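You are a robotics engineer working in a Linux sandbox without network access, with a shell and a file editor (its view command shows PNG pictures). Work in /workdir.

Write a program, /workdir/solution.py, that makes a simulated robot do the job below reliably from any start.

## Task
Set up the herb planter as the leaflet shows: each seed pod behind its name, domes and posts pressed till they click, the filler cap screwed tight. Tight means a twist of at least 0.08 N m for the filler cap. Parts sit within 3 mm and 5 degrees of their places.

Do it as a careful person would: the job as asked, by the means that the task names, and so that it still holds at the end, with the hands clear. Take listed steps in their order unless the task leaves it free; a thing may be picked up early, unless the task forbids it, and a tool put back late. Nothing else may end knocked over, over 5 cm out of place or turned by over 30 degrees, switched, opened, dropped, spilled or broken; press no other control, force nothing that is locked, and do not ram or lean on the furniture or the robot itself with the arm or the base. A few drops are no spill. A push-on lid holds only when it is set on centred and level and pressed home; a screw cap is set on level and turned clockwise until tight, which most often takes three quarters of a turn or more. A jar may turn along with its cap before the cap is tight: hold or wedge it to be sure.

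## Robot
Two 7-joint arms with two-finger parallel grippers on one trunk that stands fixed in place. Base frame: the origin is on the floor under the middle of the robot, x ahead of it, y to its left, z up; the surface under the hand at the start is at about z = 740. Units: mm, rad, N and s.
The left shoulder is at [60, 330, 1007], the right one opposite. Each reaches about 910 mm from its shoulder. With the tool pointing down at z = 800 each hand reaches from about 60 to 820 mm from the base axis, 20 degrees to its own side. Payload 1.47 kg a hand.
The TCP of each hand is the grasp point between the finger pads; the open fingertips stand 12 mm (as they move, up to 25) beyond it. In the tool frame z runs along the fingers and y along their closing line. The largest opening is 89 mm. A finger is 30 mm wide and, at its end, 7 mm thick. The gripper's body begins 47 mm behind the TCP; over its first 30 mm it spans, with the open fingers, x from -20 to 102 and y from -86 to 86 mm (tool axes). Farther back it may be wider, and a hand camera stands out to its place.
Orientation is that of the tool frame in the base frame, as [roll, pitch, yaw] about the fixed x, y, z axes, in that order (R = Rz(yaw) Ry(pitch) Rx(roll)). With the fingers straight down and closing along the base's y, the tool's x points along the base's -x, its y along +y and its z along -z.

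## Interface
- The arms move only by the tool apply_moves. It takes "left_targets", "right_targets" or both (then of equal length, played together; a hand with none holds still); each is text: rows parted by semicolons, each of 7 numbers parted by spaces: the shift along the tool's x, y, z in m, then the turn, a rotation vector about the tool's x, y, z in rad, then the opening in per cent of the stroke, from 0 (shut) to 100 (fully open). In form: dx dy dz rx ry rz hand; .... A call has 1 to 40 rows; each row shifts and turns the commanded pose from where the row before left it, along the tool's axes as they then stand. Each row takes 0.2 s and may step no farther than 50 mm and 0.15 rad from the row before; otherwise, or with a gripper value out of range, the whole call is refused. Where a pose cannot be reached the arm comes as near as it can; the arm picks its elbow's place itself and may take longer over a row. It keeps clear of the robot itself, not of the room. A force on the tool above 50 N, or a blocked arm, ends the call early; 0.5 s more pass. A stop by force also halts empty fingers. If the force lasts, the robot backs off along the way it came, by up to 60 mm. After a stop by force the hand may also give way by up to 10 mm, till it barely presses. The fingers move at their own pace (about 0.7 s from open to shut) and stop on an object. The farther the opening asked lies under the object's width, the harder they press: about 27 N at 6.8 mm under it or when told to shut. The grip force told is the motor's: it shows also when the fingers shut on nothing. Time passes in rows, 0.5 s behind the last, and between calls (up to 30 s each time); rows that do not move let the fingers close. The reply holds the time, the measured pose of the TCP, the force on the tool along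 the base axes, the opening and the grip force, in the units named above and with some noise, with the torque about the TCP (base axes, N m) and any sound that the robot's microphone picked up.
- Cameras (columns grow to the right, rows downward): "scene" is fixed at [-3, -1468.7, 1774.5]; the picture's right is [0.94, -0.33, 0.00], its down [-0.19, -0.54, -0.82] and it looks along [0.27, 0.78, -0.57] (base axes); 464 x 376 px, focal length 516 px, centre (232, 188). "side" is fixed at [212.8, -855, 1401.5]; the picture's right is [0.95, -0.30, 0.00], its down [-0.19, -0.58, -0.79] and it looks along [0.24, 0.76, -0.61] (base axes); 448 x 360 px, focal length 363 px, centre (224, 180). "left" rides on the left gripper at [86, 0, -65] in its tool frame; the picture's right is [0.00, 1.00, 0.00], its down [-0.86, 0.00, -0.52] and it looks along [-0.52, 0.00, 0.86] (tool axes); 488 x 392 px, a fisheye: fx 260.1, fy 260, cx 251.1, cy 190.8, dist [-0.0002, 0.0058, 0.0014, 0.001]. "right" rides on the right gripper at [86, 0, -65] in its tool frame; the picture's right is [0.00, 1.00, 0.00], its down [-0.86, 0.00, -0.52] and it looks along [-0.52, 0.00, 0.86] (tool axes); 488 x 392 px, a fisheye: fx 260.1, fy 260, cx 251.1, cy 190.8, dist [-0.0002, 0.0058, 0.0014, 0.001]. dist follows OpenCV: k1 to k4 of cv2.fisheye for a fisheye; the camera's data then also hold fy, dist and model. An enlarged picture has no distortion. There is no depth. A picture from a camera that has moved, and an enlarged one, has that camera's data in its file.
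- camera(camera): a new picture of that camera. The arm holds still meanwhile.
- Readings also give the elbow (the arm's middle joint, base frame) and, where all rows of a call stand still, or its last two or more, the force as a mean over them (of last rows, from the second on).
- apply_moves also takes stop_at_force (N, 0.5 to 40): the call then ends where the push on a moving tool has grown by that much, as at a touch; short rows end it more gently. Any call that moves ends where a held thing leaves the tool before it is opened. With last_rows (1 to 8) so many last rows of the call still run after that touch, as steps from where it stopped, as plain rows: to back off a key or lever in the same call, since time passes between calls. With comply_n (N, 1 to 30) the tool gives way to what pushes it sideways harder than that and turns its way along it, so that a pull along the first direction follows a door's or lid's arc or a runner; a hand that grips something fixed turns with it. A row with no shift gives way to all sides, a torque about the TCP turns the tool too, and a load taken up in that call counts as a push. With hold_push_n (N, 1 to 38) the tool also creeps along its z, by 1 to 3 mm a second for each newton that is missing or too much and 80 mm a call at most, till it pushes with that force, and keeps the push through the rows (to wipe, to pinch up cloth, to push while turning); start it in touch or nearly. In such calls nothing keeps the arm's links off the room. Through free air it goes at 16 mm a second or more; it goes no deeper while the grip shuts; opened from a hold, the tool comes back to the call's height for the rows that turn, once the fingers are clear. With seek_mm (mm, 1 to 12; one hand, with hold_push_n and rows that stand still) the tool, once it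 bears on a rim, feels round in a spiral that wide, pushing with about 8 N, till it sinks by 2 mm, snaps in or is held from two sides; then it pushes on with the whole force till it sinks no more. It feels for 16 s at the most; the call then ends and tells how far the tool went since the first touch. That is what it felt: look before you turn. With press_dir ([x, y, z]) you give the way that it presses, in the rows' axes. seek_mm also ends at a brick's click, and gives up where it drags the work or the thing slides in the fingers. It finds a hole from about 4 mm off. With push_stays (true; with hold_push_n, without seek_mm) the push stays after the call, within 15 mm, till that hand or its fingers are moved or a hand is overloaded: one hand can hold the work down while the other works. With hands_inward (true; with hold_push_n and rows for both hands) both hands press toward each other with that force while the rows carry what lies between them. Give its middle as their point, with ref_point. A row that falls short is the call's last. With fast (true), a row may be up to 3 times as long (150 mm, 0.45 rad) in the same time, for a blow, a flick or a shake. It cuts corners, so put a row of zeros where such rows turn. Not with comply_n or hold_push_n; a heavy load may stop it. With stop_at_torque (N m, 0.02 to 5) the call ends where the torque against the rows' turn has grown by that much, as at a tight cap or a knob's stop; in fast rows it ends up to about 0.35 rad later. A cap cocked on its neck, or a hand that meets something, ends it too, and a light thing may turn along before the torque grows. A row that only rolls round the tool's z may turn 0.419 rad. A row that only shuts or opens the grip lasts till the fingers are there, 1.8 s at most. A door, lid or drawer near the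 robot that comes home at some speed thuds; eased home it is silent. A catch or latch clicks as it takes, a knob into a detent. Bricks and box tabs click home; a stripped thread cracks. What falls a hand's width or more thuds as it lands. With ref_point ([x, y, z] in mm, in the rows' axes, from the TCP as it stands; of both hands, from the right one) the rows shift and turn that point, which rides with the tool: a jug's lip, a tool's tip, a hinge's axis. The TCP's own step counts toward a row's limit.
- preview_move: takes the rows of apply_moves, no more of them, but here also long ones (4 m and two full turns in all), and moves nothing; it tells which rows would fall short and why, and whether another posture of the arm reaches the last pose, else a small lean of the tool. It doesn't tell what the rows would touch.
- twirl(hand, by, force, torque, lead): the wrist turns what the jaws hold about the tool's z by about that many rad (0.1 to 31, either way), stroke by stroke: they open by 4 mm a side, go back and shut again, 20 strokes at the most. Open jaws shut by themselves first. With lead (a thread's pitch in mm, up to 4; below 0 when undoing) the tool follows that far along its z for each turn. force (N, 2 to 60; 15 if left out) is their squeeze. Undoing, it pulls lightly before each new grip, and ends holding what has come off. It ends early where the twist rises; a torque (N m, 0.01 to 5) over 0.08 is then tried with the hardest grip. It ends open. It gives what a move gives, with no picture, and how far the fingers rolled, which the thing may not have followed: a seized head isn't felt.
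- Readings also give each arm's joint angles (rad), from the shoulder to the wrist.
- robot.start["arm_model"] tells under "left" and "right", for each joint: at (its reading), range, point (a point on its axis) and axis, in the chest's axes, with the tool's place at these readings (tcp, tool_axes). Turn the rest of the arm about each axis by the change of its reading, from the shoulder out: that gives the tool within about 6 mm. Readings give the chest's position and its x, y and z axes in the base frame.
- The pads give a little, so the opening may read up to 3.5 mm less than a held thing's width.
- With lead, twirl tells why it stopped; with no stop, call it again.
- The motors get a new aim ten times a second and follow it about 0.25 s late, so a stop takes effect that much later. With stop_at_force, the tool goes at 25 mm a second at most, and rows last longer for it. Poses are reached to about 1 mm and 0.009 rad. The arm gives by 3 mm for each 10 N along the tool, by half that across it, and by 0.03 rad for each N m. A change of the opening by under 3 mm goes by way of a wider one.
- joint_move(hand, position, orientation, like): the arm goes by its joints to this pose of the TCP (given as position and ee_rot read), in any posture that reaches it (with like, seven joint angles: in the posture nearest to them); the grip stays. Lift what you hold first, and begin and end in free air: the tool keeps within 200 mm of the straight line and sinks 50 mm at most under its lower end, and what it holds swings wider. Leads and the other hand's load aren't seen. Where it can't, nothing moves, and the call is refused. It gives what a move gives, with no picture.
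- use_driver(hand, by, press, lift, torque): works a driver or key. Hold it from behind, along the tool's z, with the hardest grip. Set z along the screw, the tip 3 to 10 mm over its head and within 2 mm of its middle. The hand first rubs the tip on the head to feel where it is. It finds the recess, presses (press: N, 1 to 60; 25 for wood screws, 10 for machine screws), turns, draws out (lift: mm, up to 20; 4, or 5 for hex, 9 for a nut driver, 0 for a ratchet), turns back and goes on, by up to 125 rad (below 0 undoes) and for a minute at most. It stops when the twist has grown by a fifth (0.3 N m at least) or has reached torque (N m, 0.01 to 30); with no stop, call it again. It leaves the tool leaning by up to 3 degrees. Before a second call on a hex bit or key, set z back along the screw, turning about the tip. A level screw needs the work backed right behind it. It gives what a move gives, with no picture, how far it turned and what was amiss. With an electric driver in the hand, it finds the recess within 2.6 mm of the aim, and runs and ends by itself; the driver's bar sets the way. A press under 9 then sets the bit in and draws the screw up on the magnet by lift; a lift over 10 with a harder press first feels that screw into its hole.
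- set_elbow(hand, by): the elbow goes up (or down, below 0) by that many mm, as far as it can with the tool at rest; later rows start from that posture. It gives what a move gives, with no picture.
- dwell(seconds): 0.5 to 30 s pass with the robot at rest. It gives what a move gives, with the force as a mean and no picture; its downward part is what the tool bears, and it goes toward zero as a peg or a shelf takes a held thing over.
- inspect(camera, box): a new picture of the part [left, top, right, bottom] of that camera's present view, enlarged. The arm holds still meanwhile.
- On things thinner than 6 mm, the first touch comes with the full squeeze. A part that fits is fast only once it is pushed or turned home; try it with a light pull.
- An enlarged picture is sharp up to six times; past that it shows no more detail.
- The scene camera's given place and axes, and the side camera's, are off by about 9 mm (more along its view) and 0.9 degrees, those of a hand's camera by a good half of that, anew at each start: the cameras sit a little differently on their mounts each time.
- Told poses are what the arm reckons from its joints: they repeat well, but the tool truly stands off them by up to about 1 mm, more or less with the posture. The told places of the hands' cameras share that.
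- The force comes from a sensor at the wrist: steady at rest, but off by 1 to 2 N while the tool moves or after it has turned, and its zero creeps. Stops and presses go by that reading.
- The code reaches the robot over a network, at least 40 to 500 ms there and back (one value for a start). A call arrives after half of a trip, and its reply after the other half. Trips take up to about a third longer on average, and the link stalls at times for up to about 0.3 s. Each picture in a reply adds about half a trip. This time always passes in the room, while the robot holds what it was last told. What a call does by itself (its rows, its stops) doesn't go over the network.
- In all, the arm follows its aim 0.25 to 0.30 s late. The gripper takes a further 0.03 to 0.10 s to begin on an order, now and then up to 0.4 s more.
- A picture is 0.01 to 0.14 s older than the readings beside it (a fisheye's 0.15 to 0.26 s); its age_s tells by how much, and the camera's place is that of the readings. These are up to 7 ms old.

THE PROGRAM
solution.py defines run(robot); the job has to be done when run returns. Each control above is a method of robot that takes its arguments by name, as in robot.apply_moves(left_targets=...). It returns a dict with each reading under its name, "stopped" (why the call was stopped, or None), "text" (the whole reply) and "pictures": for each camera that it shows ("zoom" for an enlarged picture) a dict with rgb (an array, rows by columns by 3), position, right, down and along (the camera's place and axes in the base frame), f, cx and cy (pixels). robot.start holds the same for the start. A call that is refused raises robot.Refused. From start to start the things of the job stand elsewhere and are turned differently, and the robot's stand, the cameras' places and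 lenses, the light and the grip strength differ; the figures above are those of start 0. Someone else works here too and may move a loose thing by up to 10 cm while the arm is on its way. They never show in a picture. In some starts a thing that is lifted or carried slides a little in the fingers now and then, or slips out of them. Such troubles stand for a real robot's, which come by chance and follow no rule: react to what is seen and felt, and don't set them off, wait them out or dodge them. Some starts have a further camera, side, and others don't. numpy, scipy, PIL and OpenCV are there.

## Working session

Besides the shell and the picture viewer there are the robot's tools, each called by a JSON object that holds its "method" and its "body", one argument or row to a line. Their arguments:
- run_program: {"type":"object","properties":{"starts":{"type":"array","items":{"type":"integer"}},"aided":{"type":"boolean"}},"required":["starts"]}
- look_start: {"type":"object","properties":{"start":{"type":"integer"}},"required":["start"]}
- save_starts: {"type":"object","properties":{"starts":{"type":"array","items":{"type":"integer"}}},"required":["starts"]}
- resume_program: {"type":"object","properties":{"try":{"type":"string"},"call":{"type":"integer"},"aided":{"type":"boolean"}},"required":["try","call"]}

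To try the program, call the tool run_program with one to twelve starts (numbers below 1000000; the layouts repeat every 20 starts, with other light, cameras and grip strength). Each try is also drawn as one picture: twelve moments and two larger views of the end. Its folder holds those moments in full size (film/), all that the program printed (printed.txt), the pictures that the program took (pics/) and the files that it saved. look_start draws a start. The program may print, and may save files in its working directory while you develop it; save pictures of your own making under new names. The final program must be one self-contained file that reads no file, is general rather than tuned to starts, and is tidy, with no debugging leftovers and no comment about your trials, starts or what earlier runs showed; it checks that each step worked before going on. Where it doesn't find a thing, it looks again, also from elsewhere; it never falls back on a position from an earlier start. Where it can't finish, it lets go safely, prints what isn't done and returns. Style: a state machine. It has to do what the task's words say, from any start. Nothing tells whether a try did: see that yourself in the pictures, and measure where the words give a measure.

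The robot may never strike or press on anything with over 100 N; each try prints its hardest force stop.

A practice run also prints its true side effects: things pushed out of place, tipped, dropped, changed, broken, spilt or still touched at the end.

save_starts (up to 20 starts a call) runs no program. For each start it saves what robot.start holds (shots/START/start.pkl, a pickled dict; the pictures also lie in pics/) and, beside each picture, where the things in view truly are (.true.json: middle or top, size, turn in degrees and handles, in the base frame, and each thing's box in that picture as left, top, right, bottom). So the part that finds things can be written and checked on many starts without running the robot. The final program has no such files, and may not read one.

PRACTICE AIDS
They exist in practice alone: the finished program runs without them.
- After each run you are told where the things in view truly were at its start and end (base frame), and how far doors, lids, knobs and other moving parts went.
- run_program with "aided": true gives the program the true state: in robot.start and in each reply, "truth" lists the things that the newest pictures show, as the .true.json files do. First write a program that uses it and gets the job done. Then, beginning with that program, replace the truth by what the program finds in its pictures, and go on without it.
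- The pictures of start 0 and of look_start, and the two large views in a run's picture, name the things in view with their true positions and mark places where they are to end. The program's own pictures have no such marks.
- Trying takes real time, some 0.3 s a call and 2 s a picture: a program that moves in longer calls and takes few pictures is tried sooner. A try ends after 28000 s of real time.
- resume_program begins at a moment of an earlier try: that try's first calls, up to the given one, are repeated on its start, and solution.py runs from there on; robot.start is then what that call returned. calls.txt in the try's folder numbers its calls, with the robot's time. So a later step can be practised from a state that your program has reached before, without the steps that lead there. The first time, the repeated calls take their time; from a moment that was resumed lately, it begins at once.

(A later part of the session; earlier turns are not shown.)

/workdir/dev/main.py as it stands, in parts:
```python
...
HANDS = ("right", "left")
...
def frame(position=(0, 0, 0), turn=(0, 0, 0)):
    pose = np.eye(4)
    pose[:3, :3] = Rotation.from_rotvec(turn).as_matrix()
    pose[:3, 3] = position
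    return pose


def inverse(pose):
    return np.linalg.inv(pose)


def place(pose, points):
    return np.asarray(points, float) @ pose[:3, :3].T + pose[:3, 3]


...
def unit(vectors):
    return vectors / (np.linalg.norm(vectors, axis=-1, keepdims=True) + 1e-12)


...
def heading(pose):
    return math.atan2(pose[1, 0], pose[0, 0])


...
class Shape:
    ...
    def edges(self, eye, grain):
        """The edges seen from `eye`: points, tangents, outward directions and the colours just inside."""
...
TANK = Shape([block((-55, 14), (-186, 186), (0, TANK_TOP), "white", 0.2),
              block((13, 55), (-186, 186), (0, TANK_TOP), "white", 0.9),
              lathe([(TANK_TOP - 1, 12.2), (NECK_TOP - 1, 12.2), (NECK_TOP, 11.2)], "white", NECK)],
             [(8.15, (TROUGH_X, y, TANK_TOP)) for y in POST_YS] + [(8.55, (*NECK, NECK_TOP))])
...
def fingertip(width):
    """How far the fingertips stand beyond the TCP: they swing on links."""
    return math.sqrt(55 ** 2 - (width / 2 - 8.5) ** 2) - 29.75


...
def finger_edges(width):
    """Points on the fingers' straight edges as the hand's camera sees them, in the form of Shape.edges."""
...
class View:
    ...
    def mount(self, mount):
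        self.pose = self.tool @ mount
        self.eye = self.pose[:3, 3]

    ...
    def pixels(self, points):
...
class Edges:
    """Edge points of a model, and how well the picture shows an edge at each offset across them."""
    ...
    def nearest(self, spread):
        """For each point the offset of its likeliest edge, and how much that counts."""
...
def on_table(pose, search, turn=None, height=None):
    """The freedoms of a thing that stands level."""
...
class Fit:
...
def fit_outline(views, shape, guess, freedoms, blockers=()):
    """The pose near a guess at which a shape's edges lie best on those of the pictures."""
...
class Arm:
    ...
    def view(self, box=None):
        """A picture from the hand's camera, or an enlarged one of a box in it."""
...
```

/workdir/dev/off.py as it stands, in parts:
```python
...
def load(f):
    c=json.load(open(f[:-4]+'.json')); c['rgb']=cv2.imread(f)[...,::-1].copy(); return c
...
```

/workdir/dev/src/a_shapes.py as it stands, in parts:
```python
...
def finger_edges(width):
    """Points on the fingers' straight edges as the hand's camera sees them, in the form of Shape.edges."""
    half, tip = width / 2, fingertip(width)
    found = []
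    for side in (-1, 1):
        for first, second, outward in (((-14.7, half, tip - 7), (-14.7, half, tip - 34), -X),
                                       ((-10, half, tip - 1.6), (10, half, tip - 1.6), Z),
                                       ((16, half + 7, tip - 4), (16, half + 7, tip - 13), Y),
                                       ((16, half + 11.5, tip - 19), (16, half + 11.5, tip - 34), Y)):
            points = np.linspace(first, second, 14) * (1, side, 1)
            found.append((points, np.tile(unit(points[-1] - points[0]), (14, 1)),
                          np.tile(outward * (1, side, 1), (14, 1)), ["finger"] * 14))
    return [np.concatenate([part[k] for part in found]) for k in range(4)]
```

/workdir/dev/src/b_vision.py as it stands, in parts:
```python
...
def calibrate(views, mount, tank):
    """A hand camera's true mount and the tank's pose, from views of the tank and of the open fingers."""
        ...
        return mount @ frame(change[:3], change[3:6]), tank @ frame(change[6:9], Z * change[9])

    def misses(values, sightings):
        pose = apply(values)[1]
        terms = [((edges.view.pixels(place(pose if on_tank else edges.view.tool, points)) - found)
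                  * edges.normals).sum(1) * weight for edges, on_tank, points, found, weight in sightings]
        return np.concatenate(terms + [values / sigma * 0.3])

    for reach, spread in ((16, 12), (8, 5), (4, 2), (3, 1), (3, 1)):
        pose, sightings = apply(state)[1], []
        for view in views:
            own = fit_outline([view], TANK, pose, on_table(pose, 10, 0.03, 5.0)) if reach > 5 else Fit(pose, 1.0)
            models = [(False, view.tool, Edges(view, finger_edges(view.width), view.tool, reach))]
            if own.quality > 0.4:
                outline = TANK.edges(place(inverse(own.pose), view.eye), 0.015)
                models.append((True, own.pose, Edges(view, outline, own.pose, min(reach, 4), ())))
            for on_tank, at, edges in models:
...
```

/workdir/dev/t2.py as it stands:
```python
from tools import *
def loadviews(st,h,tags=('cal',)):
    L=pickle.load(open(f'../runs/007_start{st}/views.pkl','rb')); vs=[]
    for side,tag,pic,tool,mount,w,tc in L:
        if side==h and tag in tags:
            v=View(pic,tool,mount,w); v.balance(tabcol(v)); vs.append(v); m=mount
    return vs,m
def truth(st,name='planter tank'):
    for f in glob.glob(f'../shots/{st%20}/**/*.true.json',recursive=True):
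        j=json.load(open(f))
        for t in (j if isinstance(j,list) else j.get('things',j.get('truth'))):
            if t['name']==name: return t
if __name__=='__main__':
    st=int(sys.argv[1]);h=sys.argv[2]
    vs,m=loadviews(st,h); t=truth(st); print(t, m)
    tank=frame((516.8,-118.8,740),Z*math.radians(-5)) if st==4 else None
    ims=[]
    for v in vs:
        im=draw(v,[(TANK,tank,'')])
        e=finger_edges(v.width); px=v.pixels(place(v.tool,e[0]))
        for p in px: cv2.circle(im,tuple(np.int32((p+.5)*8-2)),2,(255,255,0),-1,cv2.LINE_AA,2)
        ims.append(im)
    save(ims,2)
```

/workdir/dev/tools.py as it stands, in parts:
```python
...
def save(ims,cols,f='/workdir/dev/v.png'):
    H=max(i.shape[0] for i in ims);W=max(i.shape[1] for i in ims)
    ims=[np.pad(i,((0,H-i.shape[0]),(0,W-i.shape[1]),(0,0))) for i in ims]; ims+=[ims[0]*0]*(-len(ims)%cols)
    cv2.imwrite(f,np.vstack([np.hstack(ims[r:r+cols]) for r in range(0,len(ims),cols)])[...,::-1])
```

View /workdir/dev/v.png

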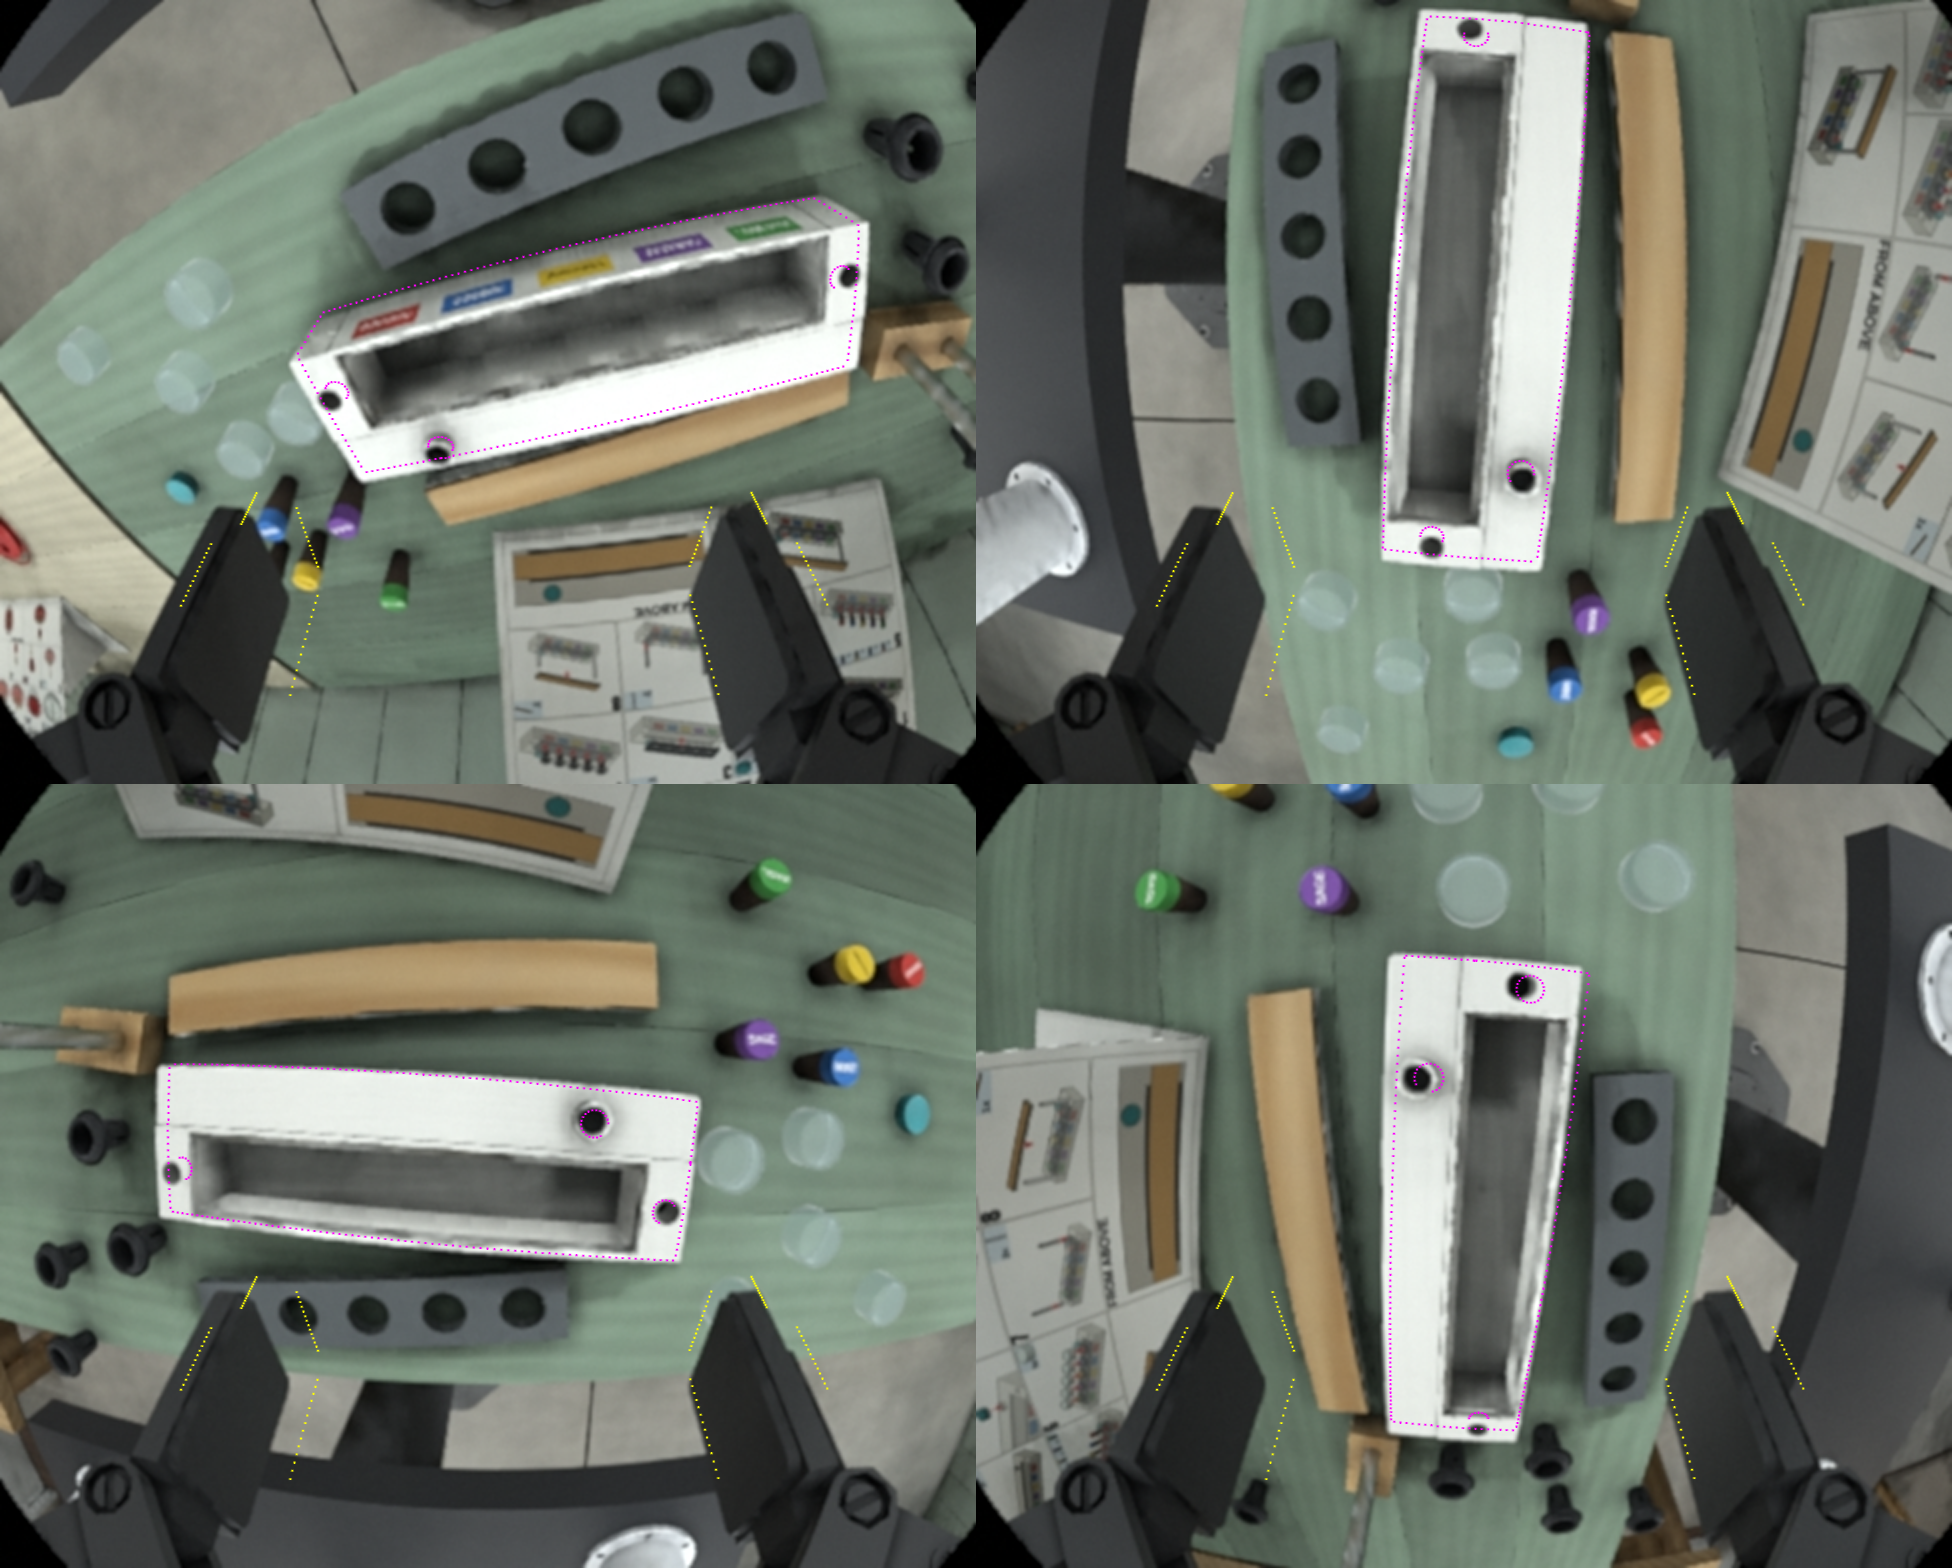

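```bash
cd /workdir/dev; cat > t3.py <<'EOF'
from t2 import *
def cal_tank(views,mount,tank,zsig):
    scale=np.array([1,1,1,.003,.003,.003,1,1,1,.003]); sigma=np.array([5,5,5,4,4,4,100,100,zsig,100]); state=np.zeros(10)
    def apply(values):
        c=values*scale
        for v in views: v.mount(mount@frame(c[:3],c[3:6]))
        return mount@frame(c[:3],c[3:6]), tank@frame(c[6:9],Z*c[9])
    def misses(values,S):
        pose=apply(values)[1]
        return np.concatenate([((e.view.pixels(place(pose,p))-f)*e.normals).sum(1)*w for e,p,f,w in S]+[values/sigma*.3])
    for it in range(5):
        pose,S=apply(state)[1],[]
        for v in views:
            own=fit_outline([v],TANK,pose,on_table(pose,10,.03,10.)) if it<2 else Fit(pose,1.)
            if own.quality>.3:
                e=Edges(v,TANK.edges(place(inverse(own.pose),v.eye),.01),own.pose,4,())
                o,m=e.nearest(1.5); S.append((e,place(inverse(own.pose),e.points),e.pixels+o[:,None]*e.normals,np.sqrt(m)))
        state=least_squares(misses,state,loss='cauchy',f_scale=[3,2,1,.4,.4][it],args=(S,)).x
    r=misses(state,S)[:-10]
    return *apply(state),np.mean(abs(r)<.9),np.median(abs(r)),state
if __name__=='__main__':
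  ims=[];out={}
  for st in (0,4,5,9,14,18):
    t=truth(st)
    for h in HANDS:
        vs,m=loadviews(st,h)
        g=frame((t['centre'][0],t['centre'][1],740),Z*math.radians(t['yaw']+90))
        for zs in (10,.01):
            M,T,q,r,s=cal_tank(vs,m,g,zs)
            print(st,h,zs,'q %.2f r %.2f'%(q,r),s[:6],'M',M[:3,3],'T',T[:3,3],'%.2f'%math.degrees(heading(T)),t['centre'],t['yaw']+90)
        out[st,h]=(M,T)
        v=vs[1]; im=cv2.resize(v.lens['rgb'],None,fx=3,fy=3,interpolation=cv2.INTER_CUBIC); im=np.uint8(255*(im/255.)**.6)
        e=finger_edges(v.width); px=v.pixels(place(v.tool,e[0]))
        for p in px: cv2.circle(im,tuple(np.int32((p+.5)*12-2)),3,(255,255,0),-1,cv2.LINE_AA,2)
        ims.append(np.hstack([im[700:1100,220:540],im[700:1100,960:1280]]))
  save(ims,3); pickle.dump(out,open('cal007.pkl','wb'))
EOF
python t3.py
```

```text
0 right 10 q 1.00 r 0.14 [ 0.63 -1.39 -0.87  0.92 -0.56  3.46] M [ 88.54   1.08 -64.03] T [475.04 -35.72 740.67] 8.71 [476.0, -35.0, 775.0] 9.0
0 right 0.01 q 1.00 r 0.13 [ 0.7  -1.74 -0.22  0.8  -0.64  3.89] M [ 88.51   1.16 -63.29] T [475.16 -35.69 740.  ] 8.63 [476.0, -35.0, 775.0] 9.0
0 left 10 q 0.99 r 0.17 [-2.79 -1.7  -6.26 -0.04 -2.63 -3.68] M [ 90.73  -1.52 -69.6 ] T [474.81 -35.19 740.92] 9.32 [476.0, -35.0, 775.0] 9.0
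0 left 0.01 q 0.99 r 0.17 [-2.79 -2.13 -5.41 -0.16 -2.64 -3.17] M [ 90.66  -1.52 -68.65] T [474.78 -35.21 740.  ] 9.24 [476.0, -35.0, 775.0] 9.0
4 right 10 q 0.98 r 0.24 [ 4.97  1.4  11.81  3.5  -2.44 -0.06] M [ 79.32   4.44 -54.61] T [ 518.22 -118.51  741.99] -4.23 [519.0, -118.0, 775.0] -5.0
4 right 0.01 q 0.98 r 0.24 [ 4.9   0.55 13.62  3.36 -2.33 -0.89] M [ 79.11   4.37 -52.63] T [ 518.18 -118.51  740.  ] -4.09 [519.0, -118.0, 775.0] -5.0
4 left 10 q 1.00 r 0.14 [-4.87 -1.1  14.8   0.77 -0.8  -0.49] M [ 81.21  -4.45 -52.28] T [ 518.01 -117.72  738.85] -4.48 [519.0, -118.0, 775.0] -5.0
4 left 0.01 q 0.99 r 0.16 [-4.98 -0.65 13.72  0.84 -0.67 -0.85] M [ 81.39  -4.56 -53.43] T [ 517.99 -117.73  740.  ] -4.42 [519.0, -118.0, 775.0] -5.0
5 right 10 q 0.99 r 0.19 [-4.82  3.7  -2.23  1.43 -3.76  0.95] M [ 84.56  -4.08 -68.2 ] T [559.75 -64.78 741.31] 1.24 [559.0, -65.0, 775.0] 1.0
5 right 0.01 q 0.98 r 0.17 [-4.92  3.01 -0.99  1.2  -3.66  0.81] M [ 84.5   -4.18 -66.78] T [559.81 -64.78 740.  ] 1.27 [559.0, -65.0, 775.0] 1.0
5 left 10 q 0.99 r 0.18 [ 4.86 -2.03 -4.73  0.67  0.71  3.75] M [ 89.78   5.69 -68.4 ] T [558.98 -64.75 740.72] 1.01 [559.0, -65.0, 775.0] 1.0
5 left 0.01 q 0.99 r 0.19 [ 4.88 -2.44 -4.06  0.5   0.68  3.9 ] M [ 89.79   5.71 -67.61] T [559.   -64.74 740.  ] 0.98 [559.0, -65.0, 775.0] 1.0
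9 right 10 q 0.99 r 0.18 [-2.3  -4.53  7.61  0.87  0.56  2.33] M [ 85.63  -2.62 -55.04] T [432.1  -58.41 740.37] 1.69 [432.0, -59.0, 775.0] 2.0
9 right 0.01 q 0.99 r 0.18 [-2.36 -4.75  7.96  0.79  0.62  2.25] M [ 85.64  -2.68 -54.63] T [432.11 -58.42 740.  ] 1.71 [432.0, -59.0, 775.0] 2.0
9 left 10 q 0.99 r 0.17 [-1.15  0.95  9.12 -1.01 -1.69 -1.51] M [ 80.64  -2.71 -58.26] T [432.33 -58.19 739.83] 2.28 [432.0, -59.0, 775.0] 2.0
9 left 0.01 q 0.99 r 0.17 [-1.17  1.    8.97 -1.01 -1.67 -1.57] M [ 80.67  -2.74 -58.41] T [432.33 -58.19 740.  ] 2.29 [432.0, -59.0, 775.0] 2.0
14 right 10 q 0.99 r 0.18 [-6.3   0.64  7.44  0.9  -1.16 -4.35] M [ 81.22  -5.84 -57.57] T [585.33  13.82 741.66] 1.01 [586.0, 14.0, 775.0] 0.0
14 right 0.01 q 0.98 r 0.19 [-6.2  -1.08  9.   -0.13 -1.23 -4.37] M [ 81.88  -5.74 -55.34] T [585.41  13.79 740.  ] 1.01 [586.0, 14.0, 775.0] 0.0
14 left 10 q 0.98 r 0.16 [  0.59  -5.12 -15.81  -1.17  -0.23  -6.14] M [ 96.49  -0.24 -73.91] T [586.43  14.74 740.16] 0.70 [586.0, 14.0, 775.0] 0.0
14 left 0.01 q 0.98 r 0.16 [  0.6   -5.21 -15.66  -1.21  -0.25  -6.11] M [ 96.49  -0.23 -73.73] T [586.43  14.74 740.  ] 0.69 [586.0, 14.0, 775.0] 0.0
18 right 10 q 0.98 r 0.23 [-3.08  2.22 -1.45 -0.1  -3.21 -0.74] M [ 84.55  -2.79 -66.39] T [557.14 -43.8  740.07] 4.11 [558.0, -44.0, 775.0] 4.0
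18 right 0.01 q 0.98 r 0.23 [-3.08  2.19 -1.39 -0.1  -3.21 -0.76] M [ 84.55  -2.79 -66.33] T [557.14 -43.8  740.  ] 4.12 [558.0, -44.0, 775.0] 4.0
18 left 10 q 1.00 r 0.16 [ 2.32 -4.13  1.9   1.38 -1.02  0.55] M [ 87.95   1.27 -61.64] T [557.56 -43.53 740.64] 4.06 [558.0, -44.0, 775.0] 4.0
18 left 0.01 q 1.00 r 0.17 [ 2.18 -4.49  2.52  1.24 -0.89  0.44] M [ 87.94   1.13 -60.91] T [557.63 -43.54 740.  ] 4.08 [558.0, -44.0, 775.0] 4.0
```

View /workdir/dev/v.png

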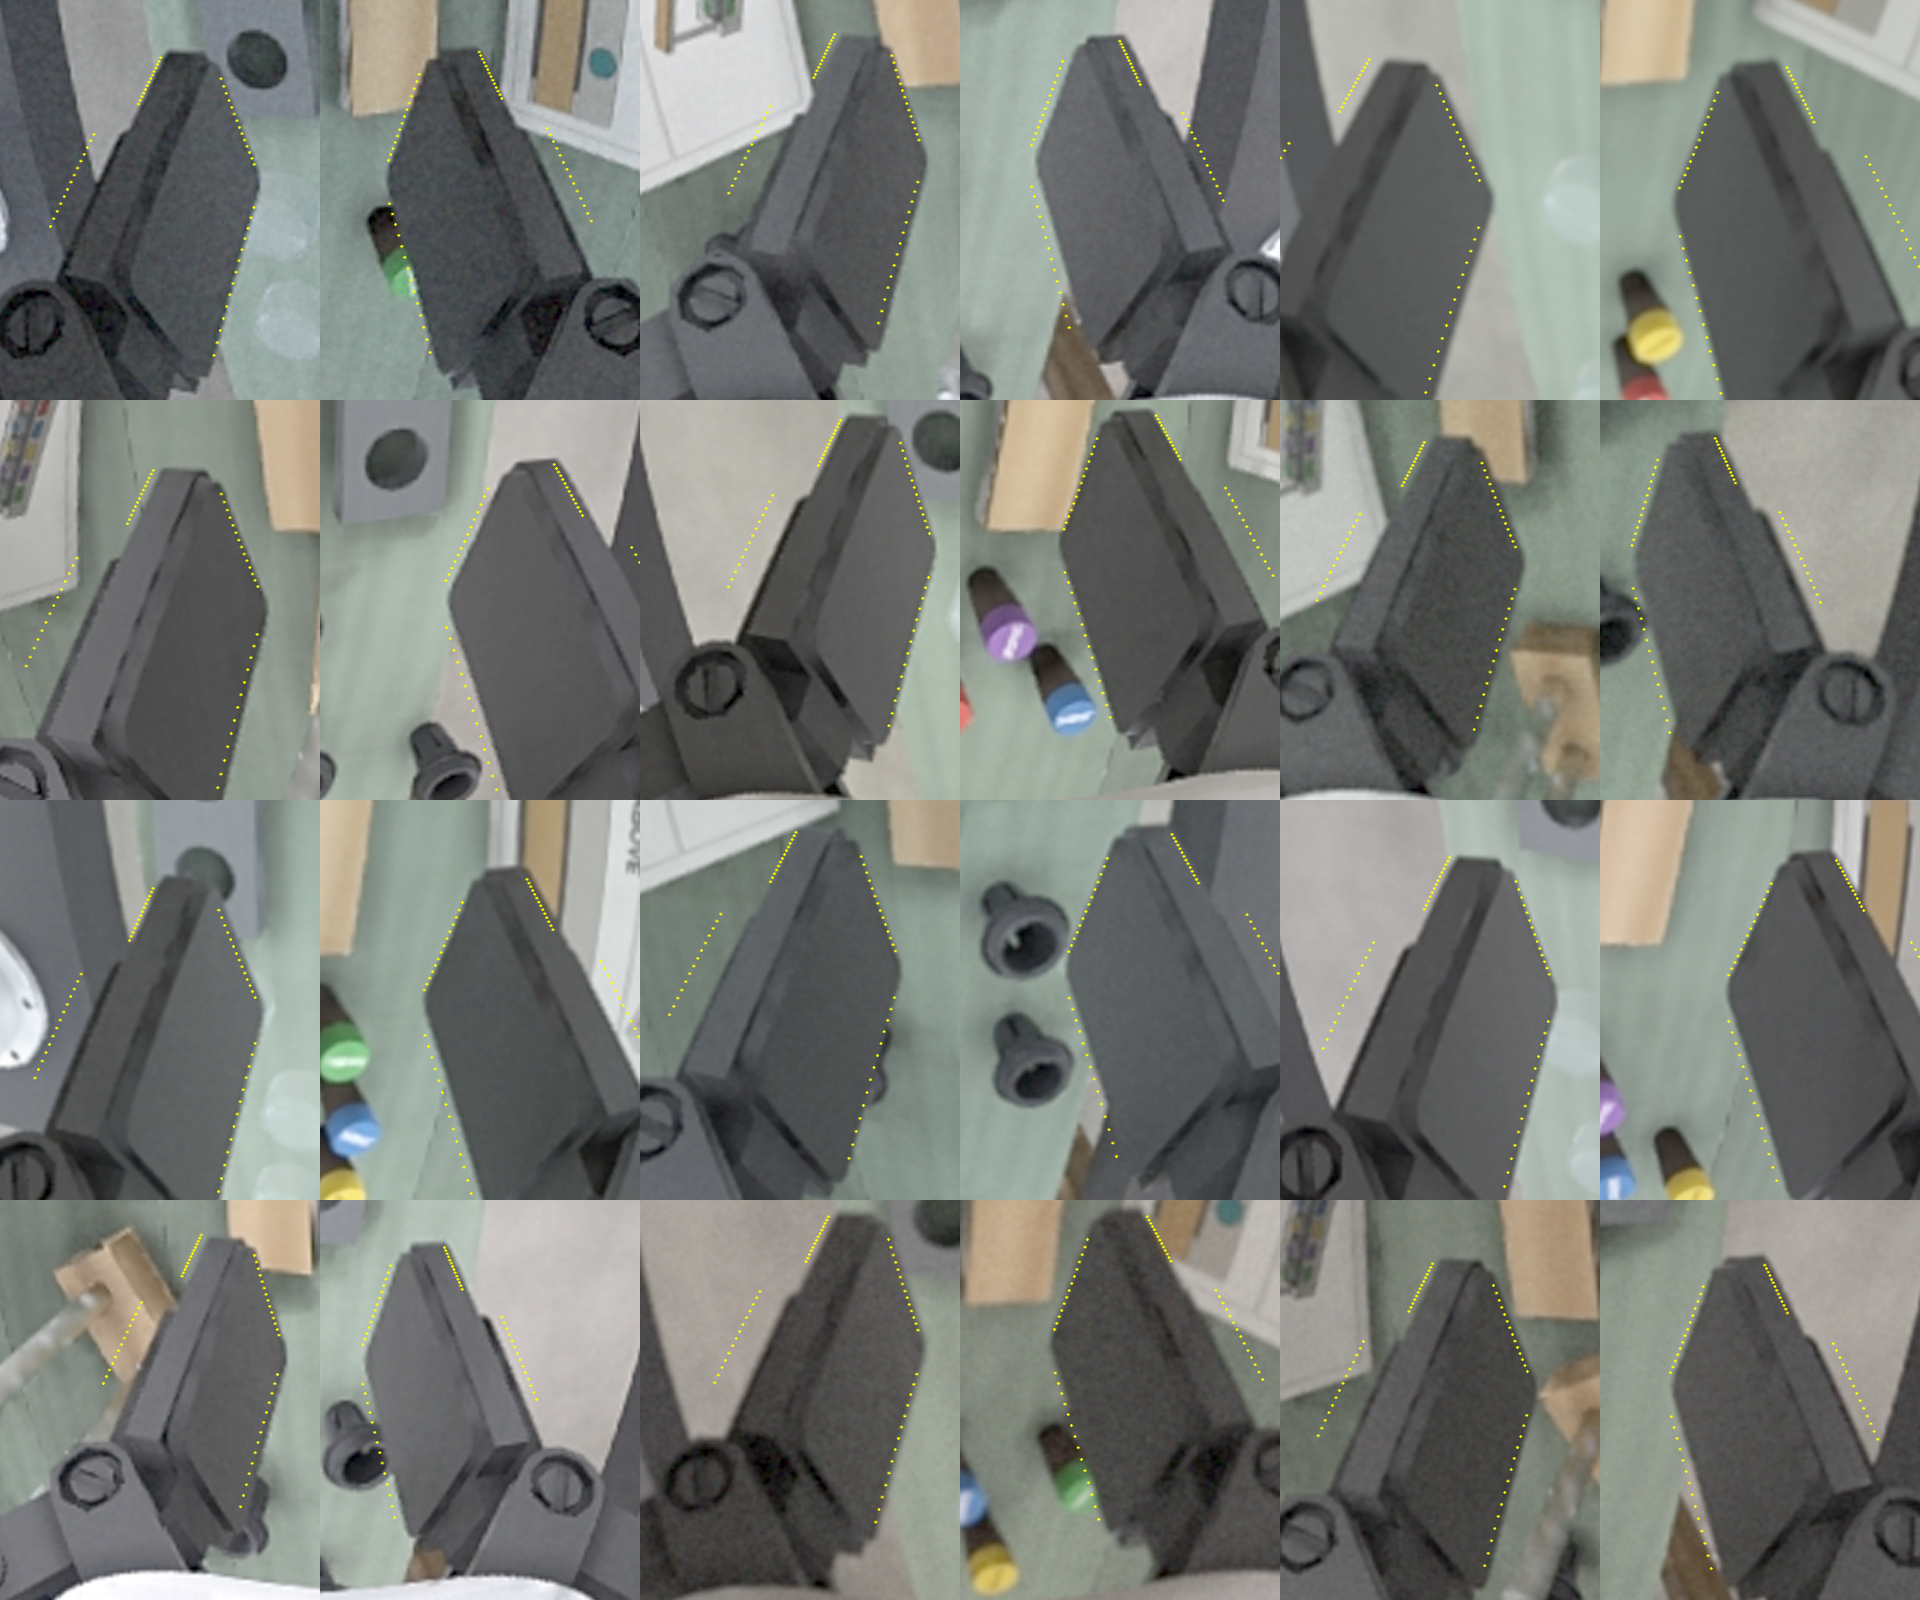

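```bash
cd /workdir/dev; cat > t4.py <<'EOF'
from t2 import *
cal=pickle.load(open('cal007.pkl','rb'))
def fe(width,p):
    half,tip=width/2,fingertip(width); found=[]
    for side in (-1,1):
        for first,second,outward in (((-p[0],half,tip-7),(-p[0],half,tip-34),-X),((-10,half,tip-p[1]),(10,half,tip-p[1]),Z),
              ((16,half+p[2],tip-4),(16,half+p[3],tip-13),Y),((16,half+p[4],tip-19),(16,half+p[5],tip-34),Y),((16,half+2.5,tip-p[6]),(16,half+5.5,tip-p[6]),Z)):
            n=14 if np.linalg.norm(np.subtract(first,second))>5 else 5
            pts=np.linspace(first,second,n)*(1,side,1)
            found.append((pts,np.tile(unit(pts[-1]-pts[0]),(n,1)),np.tile(outward*(1,side,1),(n,1)),['finger']*n))
    return [np.concatenate([q[k] for q in found]) for k in range(4)]
sets=[]
for (st,h),(M,T) in cal.items():
    vs,m=loadviews(st,h); sets.append([vs,M,T,st,h])
p=np.array([14.7,1.6,6.8,6.8,8.5,8.5,1.0]); sc=np.array([1,1,1,.003,.003,.003,1,1,.003])
for it in range(3):
    data=[]
    for vs,M,T,st,h in sets:
        S=[]
        for v in vs:
            v.mount(M)
            e=Edges(v,TANK.edges(place(inverse(T),v.eye),.015),T,3,()); o,m=e.nearest(1.5)
            f=Edges(v,fe(v.width,p),v.tool,4); o2,m2=f.nearest(2.5); assert len(o2)==122
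            S.append((v,place(inverse(T),e.points),e.pixels+o[:,None]*e.normals,e.normals,np.sqrt(m),f.pixels+o2[:,None]*f.normals,f.normals,np.sqrt(m2)))
        data.append(S)
    def res1(k,x,p):
        vs,M,T=sets[k][:3]; c=x*sc; M=M@frame(c[:3],c[3:6]); T=T@frame((c[6],c[7],0),Z*c[8]); r=[];rf=[]
        F=fe(vs[0].width,p)[0]
        for v,P,f,n,w,f2,n2,w2 in data[k]:
            v.mount(M); r.append(((v.pixels(place(T,P))-f)*n).sum(1)*w); rf.append(((v.pixels(place(v.tool,F))-f2)*n2).sum(1)*w2)
        return np.concatenate(r),np.concatenate(rf),M,T
    def res(x): return np.concatenate([np.concatenate(res1(k,x[7+9*k:16+9*k],x[:7])[:2]) for k in range(len(sets))])
    x=least_squares(res,np.r_[p,np.zeros(9*len(sets))],loss='cauchy',f_scale=.5,max_nfev=8).x; p=x[:7]; print(p)
    for k,s in enumerate(sets):
        r,rf,s[1],s[2]=res1(k,x[7+9*k:16+9*k],p)
        if it==2: print(s[3],s[4],'%.2f %.2f'%(np.median(abs(r)),np.median(abs(rf))),s[1][:3,3],s[2][:3,3],'%.2f'%math.degrees(heading(s[2])),truth(s[3])['yaw']+90)
pickle.dump({(s[3],s[4]):(s[1],s[2]) for s in sets},open('cal007b.pkl','wb'))
EOF
time python t4.py
```

```text
[14.32  1.34  6.89  6.93  7.92  7.99  2.34]
[14.26  1.39  6.98  7.01  8.04  8.14  2.36]
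[14.09  1.33  7.11  7.14  8.18  8.28  2.12]
0 right 0.13 0.08 [ 88.77   0.32 -62.89] [474.94 -35.79 740.  ] 8.86 9.0
0 left 0.24 0.15 [ 90.63  -2.75 -67.42] [474.42 -35.27 740.  ] 8.86 9.0
4 right 0.35 0.15 [ 81.37   4.19 -53.28] [ 518.67 -118.74  740.  ] -4.53 -5.0
4 left 0.19 0.14 [ 81.63  -5.93 -52.46] [ 517.96 -117.7   740.  ] -4.48 -5.0
5 right 0.20 0.13 [ 85.21  -4.35 -66.99] [559.86 -64.83 740.  ] 1.21 1.0
5 left 0.21 0.18 [ 90.1    3.96 -67.52] [559.13 -64.74 740.  ] 1.11 1.0
9 right 0.20 0.15 [ 85.27  -3.73 -55.04] [432.04 -58.39 740.  ] 1.77 2.0
9 left 0.17 0.19 [ 80.99  -2.5  -58.27] [431.85 -58.1  740.  ] 1.82 2.0
14 right 0.22 0.12 [ 82.44  -5.59 -54.92] [586.03  13.87 740.  ] 0.33 0.0
14 left 0.19 0.14 [ 97.14  -1.18 -72.77] [585.98  14.84 740.  ] 0.23 0.0
18 right 0.29 0.16 [ 85.61  -2.9  -66.75] [557.41 -43.77 740.  ] 3.84 4.0
18 left 0.20 0.07 [ 88.11   0.11 -60.75] [557.35 -43.51 740.  ] 3.81 4.0
real	0m26.575s
user	0m30.180s
sys	0m0.540s
```

```bash
cd /workdir/dev; python - <<'EOF'
import re
p='src/a_shapes.py'; s=open(p).read()
s=s.replace("""(((-14.7, half, tip - 7), (-14.7, half, tip - 34), -X),
                                       ((-10, half, tip - 1.6), (10, half, tip - 1.6), Z),
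                                       ((16, half + 7, tip - 4), (16, half + 7, tip - 13), Y),
                                       ((16, half + 11.5, tip - 19), (16, half + 11.5, tip - 34), Y)):""",
"""(((-14.3, half, tip - 7), (-14.3, half, tip - 34), -X),
                                       ((-10, half, tip - 1.4), (10, half, tip - 1.4), Z),
                                       ((16, half + 7, tip - 4), (16, half + 7, tip - 13), Y),
                                       ((16, half + 8.1, tip - 19), (16, half + 8.1, tip - 34), Y)):""")
open(p,'w').write(s)
p='src/b_vision.py'; s=open(p).read()
i=s.index('    for reach, spread in ((16, 12)')
s=s[:i]+'''    for spread, with_fingers in ((3, False), (2, False), (1, False), (4, True), (1.5, True), (1, True)):
        pose, sightings = apply(state)[1], []
        for view in views:
            own = Fit(pose, 1.0) if with_fingers else fit_outline([view], TANK, pose, on_table(pose, 12, 0.03, 10.0))
            models = [(False, view.tool, Edges(view, finger_edges(view.width), view.tool, 6))] if with_fingers else []
            if own.quality > 0.3:
                outline = TANK.edges(place(inverse(own.pose), view.eye), 0.015)
                models.append((True, own.pose, Edges(view, outline, own.pose, 4, ())))
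            for on_tank, at, edges in models:
                offset, merit = edges.nearest(1.5 if on_tank else spread)
                sightings.append((edges, on_tank, place(inverse(at), edges.points),
                                  edges.pixels + offset[:, None] * edges.normals, np.sqrt(merit)))
        state = least_squares(misses, state, loss="cauchy", f_scale=0.5 * spread, args=(sightings,)).x
    ends = np.cumsum([len(sighting[2]) for sighting in sightings])
    terms = np.split(misses(state, sightings), ends)
    quality = min(np.mean((np.abs(term) < 1.0) & (sighting[4] > 0))
                  for term, sighting in zip(terms, sightings) if sighting[1])
    return *apply(state), quality
'''
open(p,'w').write(s)
EOF
cat > t5.py <<'EOF'
from t2 import *
import time
for st in (0,4,5,9,14,18):
    t=truth(st)
    for h in HANDS:
        vs,m=loadviews(st,h); t0=time.time()
        g=frame((t['centre'][0]+6,t['centre'][1]-5,748),Z*math.radians(t['yaw']+91))
        M,T,q=calibrate(vs,m,g)
        print(st,h,'q %.2f'%q,'M',M[:3,3],'T',T[:3,3],'%.2f'%math.degrees(heading(T)),t['centre'],t['yaw']+90,'%.1fs'%(time.time()-t0))
print([truth(s)['foot_top_z'] for s in range(20) if truth(s)])
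print([pickle.load(open(f'../shots/{i}/start.pkl','rb'))['chest position'] for i in range(20)])
EOF
python t5.py
```

```text
0 right q 0.99 M [ 88.53   0.28 -63.04] T [474.92 -35.77 739.8 ] 8.89 [476.0, -35.0, 775.0] 9.0 1.0s
0 left q 0.99 M [ 90.27  -2.73 -67.62] T [474.5  -35.27 739.02] 8.89 [476.0, -35.0, 775.0] 9.0 1.5s
4 right q 0.97 M [ 81.32   4.17 -53.28] T [ 518.54 -118.6   741.85] -4.51 [519.0, -118.0, 775.0] -5.0 1.6s
4 left q 0.99 M [ 81.37  -5.91 -52.59] T [ 517.99 -117.69  739.15] -4.48 [519.0, -118.0, 775.0] -5.0 1.5s
5 right q 0.99 M [ 85.03  -4.35 -67.19] T [559.82 -64.8  740.66] 1.22 [559.0, -65.0, 775.0] 1.0 1.4s
5 left q 0.99 M [ 89.9    3.99 -67.63] T [559.09 -64.75 740.12] 1.08 [559.0, -65.0, 775.0] 1.0 1.0s
9 right q 0.97 M [ 85.1   -3.82 -55.14] T [431.97 -58.39 740.24] 1.84 [432.0, -59.0, 775.0] 2.0 0.9s
9 left q 0.99 M [ 80.78  -2.48 -58.36] T [431.83 -58.11 739.91] 1.80 [432.0, -59.0, 775.0] 2.0 1.0s
14 right q 0.98 M [ 82.23  -5.65 -55.07] T [585.98  13.89 740.2 ] 0.38 [586.0, 14.0, 775.0] 0.0 1.0s
14 left q 0.97 M [ 96.75  -1.21 -73.01] T [586.03  14.8  739.48] 0.26 [586.0, 14.0, 775.0] 0.0 0.9s
18 right q 0.97 M [ 85.53  -3.11 -66.88] T [557.19 -43.79 741.02] 4.00 [558.0, -44.0, 775.0] 4.0 1.0s
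18 left q 0.99 M [ 87.9    0.16 -60.88] T [557.32 -43.53 739.98] 3.78 [558.0, -44.0, 775.0] 4.0 0.9s
[[740.0, 810.0], [740.0, 810.0], [740.0, 810.0], [740.0, 810.0], [740.0, 810.0], [740.0, 810.0], [740.0, 810.0], [740.0, 810.0], [740.0, 810.0], [740.0, 810.0], [740.0, 810.0], [740.0, 810.0], [740.0, 810.0], [740.0, 810.0], [740.0, 810.0], [740.0, 810.0], [740.0, 810.0], [740.0, 810.0], [740.0, 810.0], [740.0, 810.0]]
[[0.1, -0.0, 1007.0], [-0.0, -0.1, 1007.1], [-0.1, 0.1, 1007.1], [0.0, -0.0, 1007.1], [-0.2, 0.1, 1006.9], [0.1, 0.1, 1007.0], [-0.1, 0.1, 1006.8], [0.1, -0.1, 1007.0], [-0.0, -0.1, 1007.0], [-0.1, -0.0, 1006.9], [-0.1, -0.0, 1007.0], [-0.1, -0.0, 1006.9], [-0.1, -0.2, 1006.9], [0.1, -0.1, 1007.1], [0.0, 0.1, 1007.1], [0.0, 0.2, 1007.0], [0.2, -0.1, 1007.1], [0.1, 0.0, 1006.9], [-0.0, 0.0, 1007.0], [0.1, 0.1, 1007.0]]
```

```bash
cd /workdir/dev; cat > t6.py <<'EOF'
from t2 import *
cal=pickle.load(open('cal007b.pkl','rb'))
def allviews(st,tags=('cal','side')):
    out=[]
    for h in HANDS:
        vs,m=loadviews(st,h,tags)
        for v in vs: v.mount(cal[st,h][0])
        out+=vs
    return out
def ray(v,px):
    f=lambda a: v.pixels(v.eye+v.pose[:3,:3]@np.array([a[0],a[1],1.]))-px
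    a=least_squares(f,[0,0]).x; return unit(v.pose[:3,:3]@np.array([a[0],a[1],1.]))
def onz(v,px,z):
    r=ray(v,np.array(px,float)); return v.eye+r*(z-v.eye[2])/r[2]
def tri(obs):
    f=lambda p: np.concatenate([v.pixels(p)-px for v,px in obs])
    r=least_squares(f,[700,0,850.]); return r.x,np.abs(r.fun).max()
if __name__=='__main__':
    vs=allviews(int(sys.argv[1]))
    ims=[]
    for k,v in enumerate(vs):
        im=v.lens['rgb'].copy(); cv2.putText(im,str(k),(40,40),0,1,(255,255,0),2); ims.append(im)
    save(ims,4)
EOF
python t6.py 9
```

```text
(no output)
```

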